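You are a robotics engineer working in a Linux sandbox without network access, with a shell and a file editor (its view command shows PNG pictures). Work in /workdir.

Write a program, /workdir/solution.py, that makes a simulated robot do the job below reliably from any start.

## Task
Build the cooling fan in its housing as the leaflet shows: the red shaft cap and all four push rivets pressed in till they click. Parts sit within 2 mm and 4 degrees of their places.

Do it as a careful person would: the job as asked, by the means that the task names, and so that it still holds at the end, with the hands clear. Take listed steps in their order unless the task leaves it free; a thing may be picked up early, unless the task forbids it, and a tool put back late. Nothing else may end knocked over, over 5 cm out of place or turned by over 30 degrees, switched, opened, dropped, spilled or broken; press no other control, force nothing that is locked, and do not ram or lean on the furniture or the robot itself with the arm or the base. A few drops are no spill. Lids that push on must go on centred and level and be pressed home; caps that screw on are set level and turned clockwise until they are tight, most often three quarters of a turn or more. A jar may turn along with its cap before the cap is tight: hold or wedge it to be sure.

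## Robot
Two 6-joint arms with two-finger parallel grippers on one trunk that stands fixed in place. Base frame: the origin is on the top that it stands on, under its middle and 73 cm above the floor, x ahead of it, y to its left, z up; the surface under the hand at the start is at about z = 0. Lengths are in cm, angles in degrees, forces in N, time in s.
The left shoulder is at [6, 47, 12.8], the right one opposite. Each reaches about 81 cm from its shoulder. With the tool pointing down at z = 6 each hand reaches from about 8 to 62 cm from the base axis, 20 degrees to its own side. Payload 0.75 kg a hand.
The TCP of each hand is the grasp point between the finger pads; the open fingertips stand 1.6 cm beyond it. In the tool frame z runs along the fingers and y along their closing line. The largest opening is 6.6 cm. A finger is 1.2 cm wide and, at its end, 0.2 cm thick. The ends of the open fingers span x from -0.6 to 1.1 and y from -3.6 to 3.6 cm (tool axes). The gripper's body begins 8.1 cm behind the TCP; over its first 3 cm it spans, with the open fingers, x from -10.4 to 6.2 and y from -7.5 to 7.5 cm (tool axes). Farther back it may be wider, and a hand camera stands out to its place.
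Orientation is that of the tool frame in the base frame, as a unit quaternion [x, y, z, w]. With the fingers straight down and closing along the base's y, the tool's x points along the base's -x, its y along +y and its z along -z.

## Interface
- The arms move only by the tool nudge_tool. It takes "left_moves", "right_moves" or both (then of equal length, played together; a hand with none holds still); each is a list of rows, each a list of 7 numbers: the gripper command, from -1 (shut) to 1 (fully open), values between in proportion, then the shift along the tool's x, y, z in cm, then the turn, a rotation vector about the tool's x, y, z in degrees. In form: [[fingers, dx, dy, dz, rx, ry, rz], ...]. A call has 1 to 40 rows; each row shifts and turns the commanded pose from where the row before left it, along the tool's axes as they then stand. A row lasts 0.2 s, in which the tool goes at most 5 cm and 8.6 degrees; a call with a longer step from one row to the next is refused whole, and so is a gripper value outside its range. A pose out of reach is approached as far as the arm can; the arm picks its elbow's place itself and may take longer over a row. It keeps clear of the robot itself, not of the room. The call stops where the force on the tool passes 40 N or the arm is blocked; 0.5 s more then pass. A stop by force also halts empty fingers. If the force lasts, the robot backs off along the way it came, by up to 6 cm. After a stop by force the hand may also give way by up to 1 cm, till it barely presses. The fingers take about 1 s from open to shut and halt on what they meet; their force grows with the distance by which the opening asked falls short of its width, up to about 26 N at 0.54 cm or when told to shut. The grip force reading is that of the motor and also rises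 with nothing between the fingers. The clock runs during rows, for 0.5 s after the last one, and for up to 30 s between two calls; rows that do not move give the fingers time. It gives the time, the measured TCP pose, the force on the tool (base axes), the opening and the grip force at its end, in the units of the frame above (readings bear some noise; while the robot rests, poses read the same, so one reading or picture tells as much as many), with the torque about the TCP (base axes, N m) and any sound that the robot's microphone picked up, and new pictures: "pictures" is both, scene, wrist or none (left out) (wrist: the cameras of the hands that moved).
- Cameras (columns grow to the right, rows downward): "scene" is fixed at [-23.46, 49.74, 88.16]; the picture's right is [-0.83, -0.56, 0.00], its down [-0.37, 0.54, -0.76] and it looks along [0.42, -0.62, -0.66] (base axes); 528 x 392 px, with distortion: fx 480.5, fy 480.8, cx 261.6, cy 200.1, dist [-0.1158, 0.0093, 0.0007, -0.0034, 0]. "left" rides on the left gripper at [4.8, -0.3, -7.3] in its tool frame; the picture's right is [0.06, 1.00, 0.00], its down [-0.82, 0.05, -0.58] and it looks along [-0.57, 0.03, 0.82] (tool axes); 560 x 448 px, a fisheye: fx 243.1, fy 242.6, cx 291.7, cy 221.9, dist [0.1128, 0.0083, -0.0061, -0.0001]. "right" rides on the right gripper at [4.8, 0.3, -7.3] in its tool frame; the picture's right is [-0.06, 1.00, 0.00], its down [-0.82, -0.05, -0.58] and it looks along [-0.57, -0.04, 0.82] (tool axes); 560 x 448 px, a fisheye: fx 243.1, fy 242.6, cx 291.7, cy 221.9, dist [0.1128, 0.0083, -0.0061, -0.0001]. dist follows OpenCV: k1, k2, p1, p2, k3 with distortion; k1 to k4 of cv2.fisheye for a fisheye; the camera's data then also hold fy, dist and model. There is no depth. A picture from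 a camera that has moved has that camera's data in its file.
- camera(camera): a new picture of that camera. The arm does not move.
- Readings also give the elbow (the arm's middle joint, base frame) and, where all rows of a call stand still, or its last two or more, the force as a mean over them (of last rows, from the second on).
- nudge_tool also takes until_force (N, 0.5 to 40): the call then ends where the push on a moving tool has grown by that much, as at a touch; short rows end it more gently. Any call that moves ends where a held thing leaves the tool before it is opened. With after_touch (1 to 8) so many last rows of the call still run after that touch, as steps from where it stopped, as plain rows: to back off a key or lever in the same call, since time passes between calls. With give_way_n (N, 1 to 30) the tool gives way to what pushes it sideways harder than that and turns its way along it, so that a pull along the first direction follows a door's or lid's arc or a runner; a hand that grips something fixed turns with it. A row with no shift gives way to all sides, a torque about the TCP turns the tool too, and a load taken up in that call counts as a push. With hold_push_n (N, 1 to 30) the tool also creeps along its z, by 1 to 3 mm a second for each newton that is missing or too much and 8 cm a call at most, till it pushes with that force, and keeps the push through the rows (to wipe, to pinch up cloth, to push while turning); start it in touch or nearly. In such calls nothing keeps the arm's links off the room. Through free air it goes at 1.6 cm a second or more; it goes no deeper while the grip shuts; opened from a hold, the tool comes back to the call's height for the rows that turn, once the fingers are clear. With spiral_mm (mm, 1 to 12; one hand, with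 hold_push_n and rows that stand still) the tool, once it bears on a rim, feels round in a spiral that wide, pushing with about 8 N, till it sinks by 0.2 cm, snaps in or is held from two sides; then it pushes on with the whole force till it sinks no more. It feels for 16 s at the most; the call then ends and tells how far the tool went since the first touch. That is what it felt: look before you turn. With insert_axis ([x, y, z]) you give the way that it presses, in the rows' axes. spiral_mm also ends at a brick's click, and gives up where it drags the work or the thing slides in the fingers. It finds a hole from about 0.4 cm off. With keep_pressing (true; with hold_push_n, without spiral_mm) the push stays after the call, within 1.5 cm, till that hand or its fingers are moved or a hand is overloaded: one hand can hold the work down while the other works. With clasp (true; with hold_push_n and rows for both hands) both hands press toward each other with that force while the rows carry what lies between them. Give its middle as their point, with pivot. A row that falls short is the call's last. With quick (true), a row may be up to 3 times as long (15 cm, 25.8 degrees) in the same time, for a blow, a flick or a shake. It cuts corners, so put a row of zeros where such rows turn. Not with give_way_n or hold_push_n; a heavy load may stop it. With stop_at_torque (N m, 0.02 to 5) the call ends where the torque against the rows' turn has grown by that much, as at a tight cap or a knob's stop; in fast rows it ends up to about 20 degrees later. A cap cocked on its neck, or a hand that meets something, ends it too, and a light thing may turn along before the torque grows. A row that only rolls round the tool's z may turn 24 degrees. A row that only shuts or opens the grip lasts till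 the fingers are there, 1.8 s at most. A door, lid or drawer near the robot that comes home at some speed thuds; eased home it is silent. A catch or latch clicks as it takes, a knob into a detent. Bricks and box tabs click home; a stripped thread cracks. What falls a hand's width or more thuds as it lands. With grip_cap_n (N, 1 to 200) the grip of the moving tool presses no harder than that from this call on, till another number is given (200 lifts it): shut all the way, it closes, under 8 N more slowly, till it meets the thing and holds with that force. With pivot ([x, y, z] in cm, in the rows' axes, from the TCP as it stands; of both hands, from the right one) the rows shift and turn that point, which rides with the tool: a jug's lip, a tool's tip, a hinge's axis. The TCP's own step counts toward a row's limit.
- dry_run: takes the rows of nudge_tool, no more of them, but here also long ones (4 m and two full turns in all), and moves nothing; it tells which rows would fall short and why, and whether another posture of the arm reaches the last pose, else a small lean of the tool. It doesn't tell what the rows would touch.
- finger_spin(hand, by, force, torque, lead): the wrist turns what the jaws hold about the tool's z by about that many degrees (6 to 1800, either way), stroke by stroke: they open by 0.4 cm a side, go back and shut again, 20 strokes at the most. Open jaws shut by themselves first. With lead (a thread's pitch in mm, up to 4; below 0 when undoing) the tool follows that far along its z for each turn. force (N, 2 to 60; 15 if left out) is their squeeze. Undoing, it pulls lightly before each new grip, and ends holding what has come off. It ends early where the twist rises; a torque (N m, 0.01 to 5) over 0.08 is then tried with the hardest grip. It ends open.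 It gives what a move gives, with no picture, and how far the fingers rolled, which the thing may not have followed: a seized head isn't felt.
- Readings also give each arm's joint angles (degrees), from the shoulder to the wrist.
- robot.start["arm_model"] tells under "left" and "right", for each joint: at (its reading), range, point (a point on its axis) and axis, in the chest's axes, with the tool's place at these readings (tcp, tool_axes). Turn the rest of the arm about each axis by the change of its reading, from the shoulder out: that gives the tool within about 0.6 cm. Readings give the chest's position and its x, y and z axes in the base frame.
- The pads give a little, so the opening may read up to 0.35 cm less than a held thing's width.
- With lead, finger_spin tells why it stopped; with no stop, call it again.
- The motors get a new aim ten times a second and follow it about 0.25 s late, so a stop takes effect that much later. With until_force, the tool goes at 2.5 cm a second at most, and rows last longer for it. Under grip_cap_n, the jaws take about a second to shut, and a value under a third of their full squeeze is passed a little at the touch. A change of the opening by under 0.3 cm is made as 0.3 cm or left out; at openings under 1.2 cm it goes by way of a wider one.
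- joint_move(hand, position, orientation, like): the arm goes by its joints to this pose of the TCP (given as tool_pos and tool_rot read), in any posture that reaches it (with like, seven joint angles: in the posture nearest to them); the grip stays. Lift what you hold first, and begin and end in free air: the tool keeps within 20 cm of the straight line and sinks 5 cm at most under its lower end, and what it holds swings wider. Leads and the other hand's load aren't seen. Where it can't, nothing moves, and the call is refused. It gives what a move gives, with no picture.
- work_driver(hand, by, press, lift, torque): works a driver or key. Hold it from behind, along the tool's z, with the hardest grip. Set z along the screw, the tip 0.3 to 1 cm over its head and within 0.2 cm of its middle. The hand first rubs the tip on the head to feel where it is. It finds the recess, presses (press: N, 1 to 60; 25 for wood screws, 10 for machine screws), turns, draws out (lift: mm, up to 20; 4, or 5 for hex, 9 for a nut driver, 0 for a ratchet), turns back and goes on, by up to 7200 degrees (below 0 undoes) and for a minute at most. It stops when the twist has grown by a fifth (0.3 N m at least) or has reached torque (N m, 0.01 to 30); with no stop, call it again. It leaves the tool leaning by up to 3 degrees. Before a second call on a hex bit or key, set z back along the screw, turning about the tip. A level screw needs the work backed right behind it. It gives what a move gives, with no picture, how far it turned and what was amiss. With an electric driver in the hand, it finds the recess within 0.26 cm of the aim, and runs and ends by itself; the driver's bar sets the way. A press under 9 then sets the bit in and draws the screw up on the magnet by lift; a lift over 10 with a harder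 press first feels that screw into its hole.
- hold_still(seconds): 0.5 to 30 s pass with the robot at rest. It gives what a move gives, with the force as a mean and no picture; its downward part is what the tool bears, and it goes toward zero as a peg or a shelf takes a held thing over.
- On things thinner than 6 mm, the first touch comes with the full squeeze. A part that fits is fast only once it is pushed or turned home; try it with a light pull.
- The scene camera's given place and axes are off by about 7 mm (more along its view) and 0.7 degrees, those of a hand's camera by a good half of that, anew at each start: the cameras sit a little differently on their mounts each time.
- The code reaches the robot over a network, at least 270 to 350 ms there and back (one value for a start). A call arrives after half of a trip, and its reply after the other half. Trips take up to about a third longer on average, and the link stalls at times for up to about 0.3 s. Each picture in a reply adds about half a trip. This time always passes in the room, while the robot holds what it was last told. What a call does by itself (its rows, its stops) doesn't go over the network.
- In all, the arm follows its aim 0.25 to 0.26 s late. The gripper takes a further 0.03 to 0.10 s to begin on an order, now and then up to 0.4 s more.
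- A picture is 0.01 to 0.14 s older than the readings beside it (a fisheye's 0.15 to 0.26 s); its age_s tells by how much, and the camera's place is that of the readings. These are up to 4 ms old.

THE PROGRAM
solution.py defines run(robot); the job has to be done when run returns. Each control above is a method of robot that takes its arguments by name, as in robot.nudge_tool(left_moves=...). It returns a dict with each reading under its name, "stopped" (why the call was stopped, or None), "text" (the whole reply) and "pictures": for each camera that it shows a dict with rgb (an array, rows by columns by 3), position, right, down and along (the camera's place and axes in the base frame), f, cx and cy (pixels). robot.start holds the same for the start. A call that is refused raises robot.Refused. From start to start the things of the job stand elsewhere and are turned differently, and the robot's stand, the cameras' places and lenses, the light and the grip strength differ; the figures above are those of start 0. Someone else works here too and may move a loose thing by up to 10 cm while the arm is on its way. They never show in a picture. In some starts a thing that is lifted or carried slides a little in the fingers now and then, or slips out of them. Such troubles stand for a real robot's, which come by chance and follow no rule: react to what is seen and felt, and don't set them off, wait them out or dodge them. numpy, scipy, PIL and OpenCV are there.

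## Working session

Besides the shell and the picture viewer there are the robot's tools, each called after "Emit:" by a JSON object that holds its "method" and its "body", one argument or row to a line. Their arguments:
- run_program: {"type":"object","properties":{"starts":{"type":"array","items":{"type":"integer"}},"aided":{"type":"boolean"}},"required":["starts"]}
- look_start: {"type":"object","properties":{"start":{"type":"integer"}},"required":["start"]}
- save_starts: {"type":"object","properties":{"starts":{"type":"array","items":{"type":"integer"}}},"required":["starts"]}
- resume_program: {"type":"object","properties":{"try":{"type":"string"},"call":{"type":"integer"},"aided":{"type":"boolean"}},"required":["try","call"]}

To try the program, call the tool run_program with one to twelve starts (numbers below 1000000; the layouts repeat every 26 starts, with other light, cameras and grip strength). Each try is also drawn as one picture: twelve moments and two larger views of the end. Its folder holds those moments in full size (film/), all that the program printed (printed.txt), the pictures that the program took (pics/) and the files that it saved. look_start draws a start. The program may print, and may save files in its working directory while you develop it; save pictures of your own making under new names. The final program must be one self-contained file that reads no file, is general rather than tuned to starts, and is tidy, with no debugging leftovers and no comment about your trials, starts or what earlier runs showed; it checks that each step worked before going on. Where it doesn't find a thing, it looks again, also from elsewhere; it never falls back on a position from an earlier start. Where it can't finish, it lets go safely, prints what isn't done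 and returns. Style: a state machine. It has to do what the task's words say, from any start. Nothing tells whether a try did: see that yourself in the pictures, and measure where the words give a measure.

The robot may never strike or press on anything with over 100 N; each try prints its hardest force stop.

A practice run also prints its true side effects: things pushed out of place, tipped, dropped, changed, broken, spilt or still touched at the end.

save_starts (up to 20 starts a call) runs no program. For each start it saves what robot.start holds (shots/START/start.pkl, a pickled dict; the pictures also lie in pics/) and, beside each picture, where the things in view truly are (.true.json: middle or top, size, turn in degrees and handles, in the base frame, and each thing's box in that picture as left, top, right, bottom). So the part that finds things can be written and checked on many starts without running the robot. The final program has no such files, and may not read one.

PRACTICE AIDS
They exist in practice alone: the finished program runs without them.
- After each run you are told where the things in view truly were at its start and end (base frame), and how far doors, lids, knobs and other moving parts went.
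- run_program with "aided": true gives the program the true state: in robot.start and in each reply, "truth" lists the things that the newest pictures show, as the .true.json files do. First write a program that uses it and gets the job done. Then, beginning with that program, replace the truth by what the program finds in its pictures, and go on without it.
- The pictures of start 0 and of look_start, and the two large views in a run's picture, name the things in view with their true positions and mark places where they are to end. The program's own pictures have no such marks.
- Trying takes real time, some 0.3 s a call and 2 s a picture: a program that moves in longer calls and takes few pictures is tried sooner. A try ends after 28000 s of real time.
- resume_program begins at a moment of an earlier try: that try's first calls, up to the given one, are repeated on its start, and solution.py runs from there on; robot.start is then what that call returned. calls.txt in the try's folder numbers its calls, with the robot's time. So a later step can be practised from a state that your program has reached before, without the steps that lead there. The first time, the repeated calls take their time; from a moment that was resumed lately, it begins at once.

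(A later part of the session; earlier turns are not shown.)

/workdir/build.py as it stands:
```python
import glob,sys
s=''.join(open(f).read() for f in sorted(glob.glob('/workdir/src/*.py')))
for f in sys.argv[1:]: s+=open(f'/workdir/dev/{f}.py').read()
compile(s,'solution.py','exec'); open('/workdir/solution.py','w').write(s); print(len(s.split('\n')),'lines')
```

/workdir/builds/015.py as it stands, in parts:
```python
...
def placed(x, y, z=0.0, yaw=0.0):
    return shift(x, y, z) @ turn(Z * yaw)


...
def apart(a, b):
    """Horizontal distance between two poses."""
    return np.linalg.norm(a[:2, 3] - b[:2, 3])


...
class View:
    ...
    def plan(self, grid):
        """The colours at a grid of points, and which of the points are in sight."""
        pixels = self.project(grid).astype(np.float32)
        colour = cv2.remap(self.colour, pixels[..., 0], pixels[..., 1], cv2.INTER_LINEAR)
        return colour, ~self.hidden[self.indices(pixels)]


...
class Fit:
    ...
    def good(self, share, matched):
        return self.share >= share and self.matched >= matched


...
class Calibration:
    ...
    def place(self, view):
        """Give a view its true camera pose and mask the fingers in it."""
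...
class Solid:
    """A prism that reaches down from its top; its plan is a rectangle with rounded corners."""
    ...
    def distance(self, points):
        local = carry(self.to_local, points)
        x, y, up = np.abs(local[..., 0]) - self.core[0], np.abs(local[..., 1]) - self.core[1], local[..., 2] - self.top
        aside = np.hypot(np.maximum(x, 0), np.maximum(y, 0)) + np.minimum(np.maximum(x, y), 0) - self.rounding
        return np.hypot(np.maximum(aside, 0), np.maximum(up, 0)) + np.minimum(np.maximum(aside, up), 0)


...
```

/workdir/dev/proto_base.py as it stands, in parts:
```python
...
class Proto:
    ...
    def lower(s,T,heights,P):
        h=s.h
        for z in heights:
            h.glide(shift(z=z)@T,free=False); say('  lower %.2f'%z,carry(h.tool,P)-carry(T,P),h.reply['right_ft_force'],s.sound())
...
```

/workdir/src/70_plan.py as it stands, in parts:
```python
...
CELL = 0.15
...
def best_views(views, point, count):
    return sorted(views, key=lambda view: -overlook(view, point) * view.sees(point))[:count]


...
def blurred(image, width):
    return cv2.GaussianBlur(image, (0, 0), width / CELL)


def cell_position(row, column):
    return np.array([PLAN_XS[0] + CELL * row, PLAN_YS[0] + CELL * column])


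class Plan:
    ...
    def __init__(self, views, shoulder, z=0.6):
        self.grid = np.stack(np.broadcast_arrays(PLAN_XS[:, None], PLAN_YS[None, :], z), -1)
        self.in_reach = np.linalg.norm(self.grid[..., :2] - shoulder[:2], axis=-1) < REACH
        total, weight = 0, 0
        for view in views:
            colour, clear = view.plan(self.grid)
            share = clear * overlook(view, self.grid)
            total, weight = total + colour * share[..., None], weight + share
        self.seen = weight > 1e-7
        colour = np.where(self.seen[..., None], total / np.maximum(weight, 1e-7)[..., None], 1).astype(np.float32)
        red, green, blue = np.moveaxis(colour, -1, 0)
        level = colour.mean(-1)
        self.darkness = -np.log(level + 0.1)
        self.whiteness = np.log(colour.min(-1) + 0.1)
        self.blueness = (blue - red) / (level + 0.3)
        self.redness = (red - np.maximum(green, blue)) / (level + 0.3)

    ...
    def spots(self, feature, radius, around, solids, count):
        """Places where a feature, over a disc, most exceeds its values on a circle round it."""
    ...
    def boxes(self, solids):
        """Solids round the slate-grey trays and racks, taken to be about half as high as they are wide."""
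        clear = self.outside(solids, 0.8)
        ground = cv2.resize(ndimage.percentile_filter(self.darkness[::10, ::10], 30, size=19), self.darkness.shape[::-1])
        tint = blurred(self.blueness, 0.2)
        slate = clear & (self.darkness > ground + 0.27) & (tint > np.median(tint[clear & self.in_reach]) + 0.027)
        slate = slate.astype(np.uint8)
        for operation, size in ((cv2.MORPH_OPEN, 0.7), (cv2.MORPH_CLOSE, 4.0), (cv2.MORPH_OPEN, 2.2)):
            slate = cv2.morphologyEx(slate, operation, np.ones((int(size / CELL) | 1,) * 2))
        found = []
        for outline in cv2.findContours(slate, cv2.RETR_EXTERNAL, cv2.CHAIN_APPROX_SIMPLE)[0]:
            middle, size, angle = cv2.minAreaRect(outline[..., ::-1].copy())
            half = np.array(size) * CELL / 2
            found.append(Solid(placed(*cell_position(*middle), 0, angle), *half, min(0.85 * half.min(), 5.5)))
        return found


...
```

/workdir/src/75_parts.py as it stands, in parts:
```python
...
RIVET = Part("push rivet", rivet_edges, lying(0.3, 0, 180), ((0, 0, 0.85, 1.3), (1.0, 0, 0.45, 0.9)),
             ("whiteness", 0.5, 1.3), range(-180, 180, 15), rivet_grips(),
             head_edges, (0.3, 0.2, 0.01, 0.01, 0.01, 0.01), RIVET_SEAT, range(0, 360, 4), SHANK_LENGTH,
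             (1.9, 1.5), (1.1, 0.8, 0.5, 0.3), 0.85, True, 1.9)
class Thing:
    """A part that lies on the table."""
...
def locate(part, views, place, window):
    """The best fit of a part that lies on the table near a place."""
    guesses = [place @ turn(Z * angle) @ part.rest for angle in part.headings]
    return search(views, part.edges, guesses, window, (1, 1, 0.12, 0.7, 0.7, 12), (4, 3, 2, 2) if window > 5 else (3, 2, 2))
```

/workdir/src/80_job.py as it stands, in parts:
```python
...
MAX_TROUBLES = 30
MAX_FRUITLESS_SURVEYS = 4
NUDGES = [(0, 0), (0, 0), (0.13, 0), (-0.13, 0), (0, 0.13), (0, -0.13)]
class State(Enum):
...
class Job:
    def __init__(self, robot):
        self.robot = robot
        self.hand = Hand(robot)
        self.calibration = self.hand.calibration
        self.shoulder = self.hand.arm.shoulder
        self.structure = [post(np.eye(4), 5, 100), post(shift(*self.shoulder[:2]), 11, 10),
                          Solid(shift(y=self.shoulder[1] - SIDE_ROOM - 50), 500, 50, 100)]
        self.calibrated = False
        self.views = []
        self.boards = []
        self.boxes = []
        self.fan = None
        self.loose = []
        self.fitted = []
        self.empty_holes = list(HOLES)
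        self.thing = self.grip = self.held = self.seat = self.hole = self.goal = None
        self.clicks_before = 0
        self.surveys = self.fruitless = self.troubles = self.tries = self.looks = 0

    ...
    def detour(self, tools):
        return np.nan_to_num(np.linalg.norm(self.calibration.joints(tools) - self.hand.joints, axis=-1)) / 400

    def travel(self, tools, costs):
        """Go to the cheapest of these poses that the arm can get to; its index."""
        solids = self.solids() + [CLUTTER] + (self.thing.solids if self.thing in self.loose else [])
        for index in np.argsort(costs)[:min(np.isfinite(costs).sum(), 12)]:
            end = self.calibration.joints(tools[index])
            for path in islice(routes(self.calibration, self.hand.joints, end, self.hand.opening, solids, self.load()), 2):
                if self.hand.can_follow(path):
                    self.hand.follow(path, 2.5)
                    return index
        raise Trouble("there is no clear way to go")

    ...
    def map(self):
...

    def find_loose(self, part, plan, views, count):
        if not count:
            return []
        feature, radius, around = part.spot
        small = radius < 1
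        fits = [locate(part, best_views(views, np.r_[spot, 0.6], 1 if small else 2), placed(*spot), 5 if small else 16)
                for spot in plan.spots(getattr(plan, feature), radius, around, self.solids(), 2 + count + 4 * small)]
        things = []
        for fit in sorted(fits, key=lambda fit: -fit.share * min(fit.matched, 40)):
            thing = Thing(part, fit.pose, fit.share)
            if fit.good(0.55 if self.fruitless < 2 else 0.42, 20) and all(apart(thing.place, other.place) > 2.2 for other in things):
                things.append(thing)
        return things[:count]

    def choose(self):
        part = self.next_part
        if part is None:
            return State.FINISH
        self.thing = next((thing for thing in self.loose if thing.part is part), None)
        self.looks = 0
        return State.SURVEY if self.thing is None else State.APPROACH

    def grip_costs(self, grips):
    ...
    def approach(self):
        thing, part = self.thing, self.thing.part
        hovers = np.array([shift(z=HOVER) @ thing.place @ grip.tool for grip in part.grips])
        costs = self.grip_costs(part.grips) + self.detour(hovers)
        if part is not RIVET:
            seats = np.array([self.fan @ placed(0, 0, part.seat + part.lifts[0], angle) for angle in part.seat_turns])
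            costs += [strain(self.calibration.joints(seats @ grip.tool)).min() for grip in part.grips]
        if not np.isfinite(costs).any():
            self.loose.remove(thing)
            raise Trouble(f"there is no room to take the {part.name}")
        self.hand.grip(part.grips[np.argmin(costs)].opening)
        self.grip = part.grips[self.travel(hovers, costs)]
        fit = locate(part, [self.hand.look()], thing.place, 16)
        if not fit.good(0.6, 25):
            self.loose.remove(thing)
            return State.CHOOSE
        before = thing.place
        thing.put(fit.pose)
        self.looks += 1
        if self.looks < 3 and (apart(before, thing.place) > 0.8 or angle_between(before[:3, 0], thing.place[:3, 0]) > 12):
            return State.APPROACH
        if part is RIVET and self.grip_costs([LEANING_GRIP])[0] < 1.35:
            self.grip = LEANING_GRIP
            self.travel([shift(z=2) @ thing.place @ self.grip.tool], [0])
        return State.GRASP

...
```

```bash
cd /workdir && python - <<'E'
p='src/70_plan.py'; s=open(p).read()
s=s.replace("""        self.whiteness = np.log(colour.min(-1) + 0.1)
""","""        self.gleam = cv2.morphologyEx(blurred(np.log(colour.min(-1) + 0.1), 0.12), cv2.MORPH_TOPHAT,
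                                      cv2.getStructuringElement(cv2.MORPH_ELLIPSE, (int(1.5 / CELL) | 1,) * 2))
""")
s=s.replace("""            found.append(Solid(placed(*cell_position(*middle), 0, angle), *half, min(0.85 * half.min(), 5.5)))
""","""            if half.max() > 2.5:
                found.append(Solid(placed(*cell_position(*middle), 0, angle), *half, min(0.85 * half.min(), 5.5)))
""")
open(p,'w').write(s)
p='src/75_parts.py'; s=open(p).read()
s=s.replace('"whiteness"','"gleam"')
open(p,'w').write(s)
p='src/80_job.py'; s=open(p).read()
a=s.index("    def find_loose"); b=s.index("    def choose")
s=s[:a]+'''    def find_loose(self, part, plan, views, count):
        if not count:
            return []
        feature, radius, around = part.spot
        solids, fits = self.solids(), []
        for spot in plan.spots(getattr(plan, feature), radius, around, solids, 12 if part is RIVET else 3):
            pair = best_views(views, np.r_[spot, 0.6], 2)
            fits += [locate(part, pair, placed(*spot), 16)] if radius > 1 else [locate(part, [view], placed(*spot), 5) for view in pair]
        things = []
        for fit in sorted(fits, key=lambda fit: -fit.share * min(fit.matched, 35)):
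            thing = Thing(part, fit.pose, fit.share)
            if (fit.good(0.55 if self.fruitless < 2 else 0.45, 20) and all(apart(thing.place, other.place) > 2.2 for other in things)
                    and all(solid.distance(thing.place[:3, 3]) > 0 for solid in solids)):
                things.append(thing)
        return things[:count]

'''+s[b:]
s=s.replace("""            self.loose.remove(thing)
            return State.CHOOSE
""","""            self.loose.remove(thing)
            return State.SURVEY if thing.share > 0.7 else State.CHOOSE
""")
s=s.replace("""        costs = self.grip_costs(part.grips) + self.detour(hovers)
""","""        costs = self.grip_costs(part.grips) + self.detour(hovers) + self.whim(len(hovers))
""")
s=s.replace("""    def travel(self, tools, costs):""",'''    def whim(self, count):
        """Random extra costs, so that what has failed more than once is tried in another way."""
        return self.random.random(count) * np.clip(self.fruitless - 2, 0, 2)

    def travel(self, tools, costs):''')
s=s.replace("        self.calibrated = False\n","        self.random = np.random.default_rng(0)\n        self.calibrated = False\n",1)
s=s.replace("MAX_FRUITLESS_SURVEYS = 4","MAX_FRUITLESS_SURVEYS = 5")
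open(p,'w').write(s)
E
cat > dev/summ.py <<'E'
"""short summary of runs:  summ.py 016"""
import sys,glob,re,collections,numpy as np
for d in sorted(glob.glob(f'/workdir/runs/{sys.argv[1]}_start*'),key=lambda d:int(d.split('start')[-1])):
    L=open(d+'/out.txt').read().split('\n'); st=collections.Counter(l.split()[1] for l in L if re.match(r'\d+ [A-Z]',l)); cur=''; m=collections.defaultdict(list); snaps=[]
    for l in L:
        if re.match(r'\d+ [A-Z]',l): cur=l.split()[1]
        w=l.split()
        if l.startswith('  search') and cur in('APPROACH','CHECK'): m[cur[0].lower()+'_'+w[2][:3]].append(float(w[4]))
        if l.startswith('  fit_fan') and cur=='ALIGN': m['fan'].append(float(w[3])); m['fanN'].append(int(w[2]))
        if l.startswith('  held'): m['held'].append(max(map(float,re.findall(r" ([\d.]+)'",l))))
        if l.startswith('  bear') and 'snap' in l: snaps.append(w[1])
    extra={k:st[k] for k,n in dict(SURVEY=1,CIRCLE=1,ALIGN=7,PUSH_HOME=0,RECOVER=0,LEARN_FINGERS=1).items() if st[k]!=n}
    print(d.split('/')[-1],L[-2][:20],extra,'snap',','.join(snaps),' '.join('%s %.2f'%(k,min(v)) for k,v in sorted(m.items())))
    for l in L:
        if 'TROUBLE' in l or 'dry_run' in l or 'Error' in l or 'REFUSED' in l: print('    ',l[:230])
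E
python dev/mock.py 5 | tail -1; python build.py recorder trace
```

```text
5 277 1286 2s ro:0.3 >0.2 ca:0.1 >0.1 gu:0.3 >0.3 ri[0]1.0 riL0.0 >1.3 riL0.0 >0.5 ri[0]0.4 riL0.0 >0.4 ri[2]1.2 riL0.0 >0.4
1743 lines
```

Emit:
{"method": "run_program", "body": {
  "starts": [1,3,4,6,9,11,14,19,22,24],
  "aided": true
}}

```text
start 1: the program ran to its end; ended at 623 s after 304 calls; force stops 0; side effects: none; picture: runs/016_start1/film.png
truly, at the start (base frame, cm): fan housing middle [36.0, -10.5, 2.1], turned -90.0 degrees; fan rotor middle [38.8, -25.9, 1.2], turned -76.0 degrees; finger guard middle [37.0, -42.3, 1.4], turned 120.0 degrees; shaft cap middle [10.3, -18.9, 0.6], turned -50.0 degrees; push rivet middle [15.5, -20.0, 0.7], turned 73.0 degrees; push rivet middle [45.2, -1.1, 0.7], turned 149.0 degrees; push rivet middle [35.7, -1.2, 0.7], turned -90.0 degrees; push rivet middle [27.8, -12.8, 0.7], turned -54.0 degrees; pink parts pad middle [35.0, 50.5, 0.6], turned -90.0 degrees; cooling fan leaflet middle [60.2, -33.9, 13.3], turned -86.0 degrees; power board leaflet middle [62.4, 30.0, 13.3], turned -90.0 degrees; rivet rack middle [24.0, -14.0, 0.8], turned -90.0 degrees; contact tip rack middle [26.0, 75.5, 0.6], turned -90.0 degrees; control card middle [41.5, 12.9, 3.2], turned 180.0 degrees; cartridge fuse middle [33.5, 12.8, 1.7], turned -90.0 degrees; cartridge fuse middle [27.5, 12.8, 1.7], turned -90.0 degrees
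truly, at the end (base frame, cm): fan housing middle [36.0, -10.5, 2.1], turned -90.0 degrees; fan rotor middle [36.0, -10.5, 2.2], turned -58.0 degrees; finger guard middle [37.0, -42.3, 1.4], turned 120.0 degrees; push rivet middle [15.5, -20.0, 0.7], turned 73.0 degrees; push rivet middle [45.2, -1.1, 0.7], turned 149.0 degrees; push rivet middle [35.7, -1.2, 0.7], turned -90.0 degrees; push rivet middle [27.8, -12.8, 0.7], turned -54.0 degrees; cooling fan leaflet middle [60.2, -33.9, 13.3], turned -86.0 degrees; pink parts pad middle [35.0, 50.5, 0.6], turned -90.0 degrees; power board leaflet middle [62.4, 30.0, 13.3], turned -90.0 degrees; rivet rack middle [24.0, -14.0, 0.8], turned -90.0 degrees; contact tip rack middle [26.0, 75.5, 0.6], turned -90.0 degrees; control card middle [41.5, 12.9, 3.2], turned 180.0 degrees; cartridge fuse middle [33.5, 12.8, 1.7], turned -90.0 degrees; cartridge fuse middle [27.5, 12.8, 1.7], turned -90.0 degrees
APPROACH: there is no room to take the shaft cap
APPROACH: there is no room to take the shaft cap
APPROACH: there is no room to take the shaft cap
APPROACH: there is no room to take the shaft cap
APPROACH: there is no room to take the shaft cap
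Not fitted: shaft cap, finger guard, 4 of the 4 push rivets.

start 3: the program ran to its end; ended at 755 s after 409 calls; force stops 0; side effects: none; picture: runs/016_start3/film.png
truly, at the start (base frame, cm): fan housing middle [32.7, -8.9, 2.1], turned 110.0 degrees; fan rotor middle [32.2, -24.9, 1.2], turned -104.0 degrees; finger guard middle [27.6, -41.6, 1.4], turned 1.0 degrees; shaft cap middle [37.4, -34.1, 0.6], turned -60.0 degrees; push rivet middle [13.3, 1.9, 0.7], turned -45.0 degrees; push rivet middle [11.6, -8.5, 0.7], turned 150.0 degrees; push rivet middle [43.4, -21.9, 0.7], turned -37.0 degrees; push rivet middle [11.8, -24.2, 0.7], turned -96.0 degrees; pink parts pad middle [30.0, 50.5, 0.6], turned -90.0 degrees; power board leaflet middle [57.4, 30.0, 13.3], turned -90.0 degrees; cooling fan leaflet middle [57.1, -26.6, 13.3], turned -91.0 degrees; rivet rack middle [19.0, -14.0, 0.8], turned -90.0 degrees; control card middle [36.5, 12.9, 3.2], turned 180.0 degrees; contact tip rack middle [21.0, 75.5, 0.6], turned -90.0 degrees
truly, at the end (base frame, cm): fan housing middle [32.8, -9.3, 2.1], turned 109.0 degrees; fan rotor middle [32.8, -9.3, 2.2], turned -99.0 degrees; finger guard middle [32.8, -9.3, 4.9], turned 19.0 degrees; shaft cap middle [32.8, -9.3, 4.0], turned -42.0 degrees; push rivet middle [39.5, -12.6, 4.0], turned -68.0 degrees; push rivet middle [29.5, -16.0, 4.0], turned 134.0 degrees; push rivet middle [36.1, -2.7, 4.0], turned 139.0 degrees; push rivet middle [26.2, -6.0, 4.0], turned -16.0 degrees; cooling fan leaflet middle [57.1, -26.6, 13.3], turned -91.0 degrees; pink parts pad middle [30.0, 50.5, 0.6], turned -90.0 degrees; power board leaflet middle [57.4, 30.0, 13.3], turned -90.0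 degrees; rivet rack middle [19.0, -14.0, 0.8], turned -90.0 degrees; control card middle [36.5, 12.9, 3.2], turned 180.0 degrees; contact tip rack middle [21.0, 75.5, 0.6], turned -90.0 degrees
The fan is built.

start 4: the program ran to its end; ended at 400 s after 229 calls; force stops 0; side effects: none; picture: runs/016_start4/film.png
truly, at the start (base frame, cm): fan housing middle [34.9, -2.7, 2.1], turned 11.0 degrees; fan rotor middle [31.0, -17.7, 1.2], turned -88.0 degrees; finger guard middle [31.7, -38.3, 1.4], turned -125.0 degrees; shaft cap middle [24.2, 4.9, 0.6], turned -178.0 degrees; push rivet middle [14.5, 2.6, 0.7], turned 115.0 degrees; push rivet middle [39.9, -15.6, 0.7], turned 6.0 degrees; push rivet middle [15.8, -19.5, 0.7], turned 28.0 degrees; push rivet middle [15.2, -32.5, 0.7], turned 179.0 degrees; power board leaflet middle [57.4, 35.0, 13.3], turned -90.0 degrees; pink parts pad middle [30.0, 55.5, 0.6], turned -90.0 degrees; cooling fan leaflet middle [53.9, -21.9, 13.3], turned -91.0 degrees; control card middle [36.5, 17.9, 3.2], turned 180.0 degrees; cartridge fuse middle [28.5, 17.8, 1.7], turned -90.0 degrees; rivet rack middle [19.0, -9.0, 0.8], turned -90.0 degrees; cartridge fuse middle [22.5, 17.8, 1.7], turned -90.0 degrees; finned rectifier middle [37.0, 11.3, 3.0], turned 0.0 degrees
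truly, at the end (base frame, cm): fan housing middle [35.0, -2.7, 2.1], turned 11.0 degrees; fan rotor middle [35.0, -2.7, 2.2], turned -76.0 degrees; finger guard middle [31.7, -38.3, 1.4], turned -125.0 degrees; shaft cap middle [24.2, 4.9, 0.6], turned -178.0 degrees; push rivet middle [14.5, 2.6, 0.7], turned 115.0 degrees; push rivet middle [39.9, -15.6, 0.7], turned 6.0 degrees; push rivet middle [15.8, -19.5, 0.7], turned 28.0 degrees; push rivet middle [15.2, -32.5, 0.7], turned 179.0 degrees; cooling fan leaflet middle [53.9, -21.9, 13.3], turned -91.0 degrees; power board leaflet middle [57.4, 35.0, 13.3], turned -90.0 degrees; pink parts pad middle [30.0, 55.5, 0.6], turned -90.0 degrees; control card middle [36.5, 17.9, 3.2], turned 180.0 degrees; cartridge fuse middle [28.5, 17.8, 1.7], turned -90.0 degrees; cartridge fuse middle [22.5, 17.8, 1.7], turned -90.0 degrees; finned rectifier middle [37.0, 11.3, 3.0], turned 0.0 degrees; grey parts pad middle [30.0, 14.5, 1.1], turned -90.0 degrees
CHECK: the rotor is not in its place
Not fitted: rotor, shaft cap, finger guard, 4 of the 4 push rivets.

start 6: the program ran to its end; ended at 855 s after 474 calls; force stops 0; side effects: none; picture: runs/016_start6/film.png
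truly, at the start (base frame, cm): fan housing middle [37.0, -10.9, 2.1], turned 92.0 degrees; fan rotor middle [35.8, -26.5, 1.2], turned -83.0 degrees; finger guard middle [27.7, -45.0, 1.4], turned 154.0 degrees; shaft cap middle [41.4, -39.4, 0.6], turned 128.0 degrees; push rivet middle [14.4, -11.5, 0.7], turned 101.0 degrees; push rivet middle [18.0, -16.1, 0.7], turned -130.0 degrees; push rivet middle [44.7, -1.3, 0.7], turned -35.0 degrees; board transformer middle [34.0, 6.2, 2.9], turned 0.0 degrees; terminal block middle [27.0, 6.2, 2.0], turned -90.0 degrees; cartridge fuse middle [27.5, 12.8, 1.7], turned -90.0 degrees; finned rectifier middle [42.0, 6.3, 3.0], turned 0.0 degrees; grey parts pad middle [35.0, 9.5, 1.1], turned -90.0 degrees; cartridge fuse middle [33.5, 12.8, 1.7], turned -90.0 degrees; control card middle [41.5, 12.9, 3.2], turned 180.0 degrees; rivet rack middle [24.0, -14.0, 0.8], turned -90.0 degrees; cooling fan leaflet middle [59.8, -28.1, 13.3], turned -90.0 degrees
truly, at the end (base frame, cm): fan housing middle [37.0, -10.9, 2.1], turned 95.0 degrees; fan rotor middle [37.0, -10.9, 2.2], turned -67.0 degrees; finger guard middle [36.9, -11.0, 4.9], turned -175.0 degrees; shaft cap middle [37.0, -10.9, 4.0], turned 160.0 degrees; push rivet middle [31.3, -6.1, 4.1], turned 179.0 degrees; push rivet middle [42.6, -15.7, 4.0], turned 147.0 degrees; push rivet middle [45.3, -1.3, 0.7], turned 53.0 degrees; push rivet middle [41.8, -5.3, 4.1], turned 136.0 degrees; cooling fan leaflet middle [59.8, -28.1, 13.3], turned -90.0 degrees; pink parts pad middle [35.0, 50.5, 0.6], turned -90.0 degrees; power board leaflet middle [62.4, 30.0, 13.3], turned -90.0 degrees; control card middle [41.5, 12.9, 3.2], turned 180.0 degrees; cartridge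 fuse middle [33.5, 12.8, 1.7], turned -90.0 degrees; cartridge fuse middle [27.5, 12.8, 1.7], turned -90.0 degrees; grey parts pad middle [35.0, 9.5, 1.1], turned -90.0 degrees; rivet rack middle [24.0, -14.0, 0.8], turned -90.0 degrees
GRASP: the push rivet is not in the fingers
APPROACH: there is no room to take the push rivet
APPROACH: there is no room to take the push rivet
Not fitted: 1 of the 4 push rivets.

start 9: the program ran to its end; ended at 411 s after 226 calls; force stops 0; side effects: none; picture: runs/016_start9/film.png
truly, at the start (base frame, cm): fan housing middle [39.5, -0.3, 2.1], turned 177.0 degrees; fan rotor middle [41.0, -23.1, 1.2], turned -95.0 degrees; finger guard middle [25.6, -32.4, 1.4], turned -176.0 degrees; shaft cap middle [15.4, -9.4, 0.6], turned 129.0 degrees; push rivet middle [37.4, -14.1, 0.7], turned 125.0 degrees; push rivet middle [17.7, -19.9, 0.7], turned 21.0 degrees; push rivet middle [42.6, -12.0, 0.7], turned -81.0 degrees; push rivet middle [31.9, -21.5, 0.7], turned -123.0 degrees; board transformer middle [34.0, 11.2, 2.9], turned 0.0 degrees; terminal block middle [27.0, 11.2, 2.0], turned -90.0 degrees; rivet rack middle [24.0, -9.0, 0.8], turned -90.0 degrees; finned rectifier middle [42.0, 11.3, 3.0], turned 0.0 degrees; grey parts pad middle [35.0, 14.5, 1.1], turned -90.0 degrees; cartridge fuse middle [27.5, 17.8, 1.7], turned -90.0 degrees; cartridge fuse middle [33.5, 17.8, 1.7], turned -90.0 degrees; control card middle [41.5, 17.9, 3.2], turned 180.0 degrees
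truly, at the end (base frame, cm): fan housing middle [39.5, -0.3, 2.1], turned 177.0 degrees; fan rotor middle [39.4, -0.3, 2.2], turned -30.0 degrees; finger guard middle [25.6, -32.4, 1.4], turned -176.0 degrees; shaft cap middle [15.4, -9.4, 0.6], turned 129.0 degrees; push rivet middle [37.4, -14.1, 0.7], turned 125.0 degrees; push rivet middle [17.7, -19.9, 0.7], turned 21.0 degrees; push rivet middle [42.6, -12.0, 0.7], turned -81.0 degrees; push rivet middle [31.9, -21.5, 0.7], turned -123.0 degrees; cooling fan leaflet middle [61.2, -26.8, 13.3], turned -86.0 degrees; pink parts pad middle [35.0, 55.5, 0.6], turned -90.0 degrees; control card middle [41.5, 17.9, 3.2], turned 180.0 degrees; power board leaflet middle [62.4, 35.0, 13.3], turned -90.0 degrees; cartridge fuse middle [33.5, 17.8, 1.7], turned -90.0 degrees; cartridge fuse middle [27.5, 17.8, 1.7], turned -90.0 degrees; grey parts pad middle [35.0, 14.5, 1.1], turned -90.0 degrees; board transformer middle [34.0, 11.2, 2.9], turned 0.0 degrees
CHECK: the rotor is not in its place
Not fitted: rotor, shaft cap, finger guard, 4 of the 4 push rivets.

start 11: the program ran to its end; ended at 600 s after 302 calls; force stops 0; side effects: none; picture: runs/016_start11/film.png
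truly, at the start (base frame, cm): fan housing middle [37.8, -3.4, 2.1], turned 19.0 degrees; fan rotor middle [36.1, -21.4, 1.2], turned -72.0 degrees; finger guard middle [18.8, -29.9, 1.4], turned 8.0 degrees; shaft cap middle [7.2, -8.9, 0.6], turned -82.0 degrees; push rivet middle [25.5, -9.0, 0.7], turned -66.0 degrees; push rivet middle [13.1, -0.9, 0.7], turned 159.0 degrees; push rivet middle [41.7, -32.8, 0.7], turned -2.0 degrees; push rivet middle [14.5, -18.7, 0.7], turned 65.0 degrees; pink parts pad middle [30.0, 55.5, 0.6], turned -90.0 degrees; power board leaflet middle [57.4, 35.0, 13.3], turned -90.0 degrees; control card middle [36.5, 17.9, 3.2], turned 180.0 degrees; cartridge fuse middle [28.5, 17.8, 1.7], turned -90.0 degrees; cartridge fuse middle [22.5, 17.8, 1.7], turned -90.0 degrees; grey parts pad middle [30.0, 14.5, 1.1], turned -90.0 degrees; finned rectifier middle [37.0, 11.3, 3.0], turned 0.0 degrees; cooling fan leaflet middle [57.1, -22.7, 13.3], turned -90.0 degrees
truly, at the end (base frame, cm): fan housing middle [37.8, -3.3, 2.1], turned 19.0 degrees; fan rotor middle [37.8, -3.4, 2.2], turned -67.0 degrees; finger guard middle [18.8, -29.9, 1.4], turned 8.0 degrees; shaft cap middle [7.2, -8.9, 0.6], turned -82.0 degrees; push rivet middle [25.5, -9.0, 0.7], turned -66.0 degrees; push rivet middle [13.1, -0.9, 0.7], turned 159.0 degrees; push rivet middle [41.7, -32.8, 0.7], turned -2.0 degrees; push rivet middle [14.5, -18.7, 0.7], turned 65.0 degrees; pink parts pad middle [30.0, 55.5, 0.6], turned -90.0 degrees; power board leaflet middle [57.4, 35.0, 13.3], turned -90.0 degrees; cooling fan leaflet middle [57.1, -22.7, 13.3], turned -90.0 degrees; control card middle [36.5, 17.9, 3.2], turned 180.0 degrees; cartridge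 fuse middle [28.5, 17.8, 1.7], turned -90.0 degrees; cartridge fuse middle [22.5, 17.8, 1.7], turned -90.0 degrees; grey parts pad middle [30.0, 14.5, 1.1], turned -90.0 degrees; finned rectifier middle [37.0, 11.3, 3.0], turned 0.0 degrees
APPROACH: there is no room to take the shaft cap
APPROACH: there is no room to take the shaft cap
APPROACH: there is no room to take the shaft cap
APPROACH: there is no room to take the shaft cap
APPROACH: there is no room to take the shaft cap
APPROACH: there is no room to take the shaft cap
Not fitted: shaft cap, finger guard, 4 of the 4 push rivets.

start 14: the program ran to its end; ended at 397 s after 226 calls; force stops 0; side effects: none; picture: runs/016_start14/film.png
truly, at the start (base frame, cm): fan housing middle [43.4, -3.3, 2.1], turned 83.0 degrees; fan rotor middle [42.4, -19.3, 1.2], turned -107.0 degrees; finger guard middle [27.3, -40.1, 1.4], turned -5.0 degrees; shaft cap middle [30.9, -24.3, 0.6], turned 71.0 degrees; push rivet middle [21.6, 9.6, 0.7], turned -149.0 degrees; push rivet middle [32.2, -0.5, 0.7], turned 148.0 degrees; push rivet middle [22.1, -22.4, 0.7], turned -98.0 degrees; push rivet middle [17.5, -17.5, 0.7], turned -108.0 degrees; pink parts pad middle [35.0, 55.5, 0.6], turned -90.0 degrees; power board leaflet middle [62.4, 35.0, 13.3], turned -90.0 degrees; control card middle [41.5, 17.9, 3.2], turned 180.0 degrees; cartridge fuse middle [33.5, 17.8, 1.7], turned -90.0 degrees; cartridge fuse middle [27.5, 17.8, 1.7], turned -90.0 degrees; cooling fan leaflet middle [61.7, -22.6, 13.3], turned -90.0 degrees; grey parts pad middle [35.0, 14.5, 1.1], turned -90.0 degrees; finned rectifier middle [42.0, 11.3, 3.0], turned 0.0 degrees
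truly, at the end (base frame, cm): fan housing middle [43.4, -3.2, 2.1], turned 83.0 degrees; fan rotor middle [43.4, -3.2, 2.2], turned -128.0 degrees; finger guard middle [27.3, -40.1, 1.4], turned -5.0 degrees; shaft cap middle [30.9, -24.3, 0.6], turned 71.0 degrees; push rivet middle [21.6, 9.6, 0.7], turned -149.0 degrees; push rivet middle [32.2, -0.5, 0.7], turned 148.0 degrees; push rivet middle [22.1, -22.4, 0.7], turned -98.0 degrees; push rivet middle [17.5, -17.5, 0.7], turned -108.0 degrees; pink parts pad middle [35.0, 55.5, 0.6], turned -90.0 degrees; power board leaflet middle [62.4, 35.0, 13.3], turned -90.0 degrees; cooling fan leaflet middle [61.7, -22.6, 13.3], turned -90.0 degrees; control card middle [41.5, 17.9, 3.2], turned 180.0 degrees; cartridge fuse middle [33.5, 17.8, 1.7], turned -90.0 degrees; cartridge fuse middle [27.5, 17.8, 1.7], turned -90.0 degrees; grey parts pad middle [35.0, 14.5, 1.1], turned -90.0 degrees; finned rectifier middle [42.0, 11.3, 3.0], turned 0.0 degrees
CHECK: the rotor is not in its place
Not fitted: rotor, shaft cap, finger guard, 4 of the 4 push rivets.

start 19: the program ran to its end; ended at 763 s after 463 calls; force stops 0; side effects: none; picture: runs/016_start19/film.png
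truly, at the start (base frame, cm): fan housing middle [29.7, -1.2, 2.1], turned -96.0 degrees; fan rotor middle [36.4, -15.2, 1.2], turned -91.0 degrees; finger guard middle [35.7, -45.3, 1.4], turned 70.0 degrees; shaft cap middle [28.0, -13.0, 0.6], turned -172.0 degrees; push rivet middle [11.3, -8.7, 0.7], turned 58.0 degrees; push rivet middle [29.7, -31.9, 0.7], turned -149.0 degrees; push rivet middle [14.4, -34.4, 0.7], turned 138.0 degrees; push rivet middle [10.1, 0.4, 0.7], turned -122.0 degrees; board transformer middle [29.0, 11.2, 2.9], turned 0.0 degrees; finned rectifier middle [37.0, 11.3, 3.0], turned 0.0 degrees; terminal block middle [22.0, 11.2, 2.0], turned -90.0 degrees; rivet rack middle [19.0, -9.0, 0.8], turned -90.0 degrees; grey parts pad middle [30.0, 14.5, 1.1], turned -90.0 degrees; control card middle [36.5, 17.9, 3.2], turned 180.0 degrees; cartridge fuse middle [28.5, 17.8, 1.7], turned -90.0 degrees; cartridge fuse middle [22.5, 17.8, 1.7], turned -90.0 degrees
truly, at the end (base frame, cm): fan housing middle [30.3, -1.5, 2.1], turned -98.0 degrees; fan rotor middle [30.3, -1.4, 2.2], turned -80.0 degrees; finger guard middle [30.3, -1.4, 4.9], turned 82.0 degrees; shaft cap middle [30.3, -1.5, 4.0], turned -164.0 degrees; push rivet middle [24.3, -5.9, 4.0], turned -36.0 degrees; push rivet middle [36.2, 3.0, 4.0], turned -165.0 degrees; push rivet middle [34.7, -7.4, 4.0], turned 142.0 degrees; push rivet middle [25.8, 4.5, 4.0], turned -58.0 degrees; power board leaflet middle [57.4, 35.0, 13.3], turned -90.0 degrees; pink parts pad middle [30.0, 55.5, 0.6], turned -90.0 degrees; control card middle [36.5, 17.9, 3.2], turned 180.0 degrees; cooling fan leaflet middle [55.7, -13.9, 13.3], turned -85.0 degrees; cartridge fuse middle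 [28.5, 17.8, 1.7], turned -90.0 degrees; cartridge fuse middle [22.5, 17.8, 1.7], turned -90.0 degrees; grey parts pad middle [30.0, 14.5, 1.1], turned -90.0 degrees; finned rectifier middle [37.0, 11.3, 3.0], turned 0.0 degrees
ALIGN: the housing is not where it was
ALIGN: the housing is not where it was
The fan is built.

start 22: the program ran to its end; ended at 1064 s after 563 calls; force stops 0; side effects: fan rack tipped; fan rack was pushed out of place; picture: runs/016_start22/film.png
truly, at the start (base frame, cm): fan housing middle [39.0, -3.2, 2.1], turned 54.0 degrees; fan rotor middle [38.7, -20.6, 1.2], turned -110.0 degrees; finger guard middle [39.8, -40.5, 1.4], turned 122.0 degrees; shaft cap middle [14.9, -21.9, 0.6], turned 1.0 degrees; push rivet middle [19.4, -8.6, 0.7], turned -9.0 degrees; push rivet middle [27.3, -3.3, 0.7], turned -8.0 degrees; push rivet middle [22.7, -22.0, 0.7], turned 89.0 degrees; push rivet middle [9.0, -13.0, 0.7], turned 102.0 degrees; pink parts pad middle [35.0, 55.5, 0.6], turned -90.0 degrees; power board leaflet middle [62.4, 35.0, 13.3], turned -90.0 degrees; control card middle [41.5, 17.9, 3.2], turned 180.0 degrees; cartridge fuse middle [33.5, 17.8, 1.7], turned -90.0 degrees; cartridge fuse middle [27.5, 17.8, 1.7], turned -90.0 degrees; grey parts pad middle [35.0, 14.5, 1.1], turned -90.0 degrees; finned rectifier middle [42.0, 11.3, 3.0], turned 0.0 degrees; board transformer middle [34.0, 11.2, 2.9], turned 0.0 degrees
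truly, at the end (base frame, cm): fan housing middle [38.0, -3.0, 2.1], turned 53.0 degrees; fan rotor middle [38.1, -3.0, 2.2], turned -78.0 degrees; finger guard middle [38.0, -3.0, 4.9], turned -127.0 degrees; shaft cap middle [38.0, -3.0, 4.0], turned -85.0 degrees; push rivet middle [36.9, 4.3, 4.0], turned -46.0 degrees; push rivet middle [39.1, -10.4, 4.0], turned -77.0 degrees; push rivet middle [45.4, -1.9, 4.0], turned 145.0 degrees; push rivet middle [30.7, -4.1, 4.0], turned -133.0 degrees; pink parts pad middle [35.0, 55.5, 0.6], turned -90.0 degrees; power board leaflet middle [62.4, 35.0, 13.3], turned -90.0 degrees; cooling fan leaflet middle [60.5, -16.7, 13.3], turned -92.0 degrees; control card middle [41.5, 17.9, 3.2], turned 180.0 degrees; cartridge fuse middle [33.5, 17.8, 1.7], turned -90.0 degrees; cartridge fuse middle [27.5, 17.8, 1.7], turned -90.0 degrees; grey parts pad middle [35.0, 14.5, 1.1], turned -90.0 degrees; finned rectifier middle [42.0, 11.3, 3.0], turned 0.0 degrees
GRASP: the push rivet is not in the fingers
APPROACH: there is no room to take the push rivet
The fan is built.

start 24: the program ran to its end; ended at 399 s after 230 calls; force stops 0; side effects: none; picture: runs/016_start24/film.png
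truly, at the start (base frame, cm): fan housing middle [36.6, -4.0, 2.1], turned -87.0 degrees; fan rotor middle [39.5, -18.4, 1.2], turned -85.0 degrees; finger guard middle [24.7, -34.3, 1.4], turned -106.0 degrees; shaft cap middle [42.6, -38.3, 0.6], turned 144.0 degrees; push rivet middle [45.9, -6.4, 0.7], turned -130.0 degrees; push rivet middle [27.0, -11.5, 0.7], turned -79.0 degrees; push rivet middle [17.6, -10.7, 0.7], turned 149.0 degrees; push rivet middle [26.6, 5.1, 0.7], turned -12.0 degrees; board transformer middle [34.0, 11.2, 2.9], turned 0.0 degrees; terminal block middle [27.0, 11.2, 2.0], turned -90.0 degrees; rivet rack middle [24.0, -9.0, 0.8], turned -90.0 degrees; finned rectifier middle [42.0, 11.3, 3.0], turned 0.0 degrees; grey parts pad middle [35.0, 14.5, 1.1], turned -90.0 degrees; cartridge fuse middle [27.5, 17.8, 1.7], turned -90.0 degrees; cartridge fuse middle [33.5, 17.8, 1.7], turned -90.0 degrees; control card middle [41.5, 17.9, 3.2], turned 180.0 degrees
truly, at the end (base frame, cm): fan housing middle [36.6, -4.0, 2.1], turned -87.0 degrees; fan rotor middle [36.6, -4.0, 2.2], turned -69.0 degrees; finger guard middle [24.7, -34.3, 1.4], turned -106.0 degrees; shaft cap middle [42.6, -38.3, 0.6], turned 144.0 degrees; push rivet middle [45.9, -6.4, 0.7], turned -130.0 degrees; push rivet middle [27.0, -11.5, 0.7], turned -79.0 degrees; push rivet middle [17.6, -10.7, 0.7], turned 149.0 degrees; push rivet middle [26.6, 5.1, 0.7], turned -12.0 degrees; cooling fan leaflet middle [59.8, -23.3, 13.3], turned -86.0 degrees; pink parts pad middle [35.0, 55.5, 0.6], turned -90.0 degrees; power board leaflet middle [62.4, 35.0, 13.3], turned -90.0 degrees; control card middle [41.5, 17.9, 3.2], turned 180.0 degrees; cartridge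 fuse middle [33.5, 17.8, 1.7], turned -90.0 degrees; cartridge fuse middle [27.5, 17.8, 1.7], turned -90.0 degrees; grey parts pad middle [35.0, 14.5, 1.1], turned -90.0 degrees; board transformer middle [34.0, 11.2, 2.9], turned 0.0 degrees
CHECK: the rotor is not in its place
Not fitted: rotor, shaft cap, finger guard, 4 of the 4 push rivets.
```

```bash
cd /workdir && ls && ls runs | tail -20 && wc -l src/*.py && python dev/summ.py 016
```

```text
build.py
builds
dev
pics
runs
shots
solution.py
src
start0
survey.py
011_start0
012_start0
013_start0
014_start1
014_start13
014_start19
014_start24
014_start6
015_start0
015_start5
016_start1
016_start11
016_start14
016_start19
016_start22
016_start24
016_start3
016_start4
016_start6
016_start9
  148 src/10_geometry.py
  215 src/20_picture.py
  207 src/30_models.py
   87 src/40_calibration.py
  142 src/50_hand.py
  110 src/60_room.py
  131 src/70_plan.py
  102 src/75_parts.py
  504 src/80_job.py
 1646 total
016_start1 END 304 cpu 26 {'SURVEY': 7, 'CIRCLE': 6, 'ALIGN': 1, 'RECOVER': 5} snap  a_cap 0.00 a_rot 0.88 c_rot 0.57 fan 0.93 fanN 30.00 held 0.76
       !! TROUBLE 141 there is no room to take the shaft cap | width 6.58 | []
       !! TROUBLE 181 there is no room to take the shaft cap | width 6.58 | []
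       !! TROUBLE 221 there is no room to take the shaft cap | width 6.58 | []
       !! TROUBLE 261 there is no room to take the shaft cap | width 6.58 | []
       !! TROUBLE 301 there is no room to take the shaft cap | width 6.58 | []
016_start3 END 409 cpu 17 {'SURVEY': 2, 'CIRCLE': 2} snap 12,9,9,9,9 a_cap 0.96 a_gua 0.11 a_riv 0.73 a_rot 0.90 c_cap 0.98 c_gua 0.88 c_hea 0.71 c_rot 0.58 fan 0.72 fanN 12.00 held 0.54
016_start4 END 229 cpu 13 {'SURVEY': 7, 'ALIGN': 1} snap  a_rot 0.92 c_rot 0.41 fan 0.97 fanN 51.00 held 0.74
016_start6 END 474 cpu 21 {'SURVEY': 7, 'CIRCLE': 3, 'ALIGN': 6, 'RECOVER': 3} snap 9,15,9,12 a_cap 0.87 a_gua 0.90 a_riv 0.68 a_rot 0.85 c_cap 1.00 c_gua 0.87 c_hea 0.67 c_rot 0.56 fan 0.72 fanN 17.00 held 0.48
       !! TROUBLE 314 the push rivet is not in the fingers | width 0.81 | []
       !! TROUBLE 381 there is no room to take the push rivet | width 6.6 | []
       !! TROUBLE 446 there is no room to take the push rivet | width 6.6 | []
016_start9 END 226 cpu 14 {'SURVEY': 7, 'ALIGN': 1} snap  a_rot 0.90 c_rot 0.43 fan 0.92 fanN 46.00 held 0.59
016_start11 END 302 cpu 26 {'SURVEY': 7, 'CIRCLE': 6, 'ALIGN': 1, 'RECOVER': 6} snap  a_rot 0.93 c_rot 0.56 fan 0.79 fanN 22.00 held 0.79
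       !! TROUBLE 96 there is no room to take the shaft cap | width 5.18 | []
       !! TROUBLE 136 there is no room to take the shaft cap | width 6.58 | []
       !! TROUBLE 176 there is no room to take the shaft cap | width 6.58 | []
       !! TROUBLE 217 there is no room to take the shaft cap | width 6.58 | []
       !! TROUBLE 259 there is no room to take the shaft cap | width 6.58 | []
       !! TROUBLE 298 there is no room to take the shaft cap | width 6.58 | []
016_start14 END 226 cpu 14 {'SURVEY': 7, 'ALIGN': 1} snap  a_rot 0.87 c_rot 0.45 fan 0.94 fanN 49.00 held 0.74
016_start19 END 463 cpu 14 {'ALIGN': 10, 'RECOVER': 2} snap 9,15,9,6,9 a_cap 0.91 a_gua 0.90 a_riv 0.75 a_rot 0.92 c_cap 0.98 c_gua 0.86 c_hea 0.71 c_rot 0.53 fan 0.72 fanN 6.00 held 0.50
       !! TROUBLE 153 the housing is not where it was | width 3.16 | []
       !! TROUBLE 179 the housing is not where it was | width 3.16 | []
016_start22 END 563 cpu 25 {'SURVEY': 5, 'CIRCLE': 5, 'RECOVER': 2} snap 9,9,9,12,12 a_cap 0.96 a_gua 0.92 a_riv 0.32 a_rot 0.90 c_cap 1.00 c_gua 0.90 c_hea 0.67 c_rot 0.47 fan 0.77 fanN 17.00 held 0.64
       !! TROUBLE 173 the push rivet is not in the fingers | width 0.0 | []
       !! TROUBLE 365 there is no room to take the push rivet | width 1.88 | []
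016_start24 END 230 cpu 14 {'SURVEY': 7, 'ALIGN': 1} snap  a_rot 0.88 c_rot 0.42 fan 0.83 fanN 37.00 held 0.78
```

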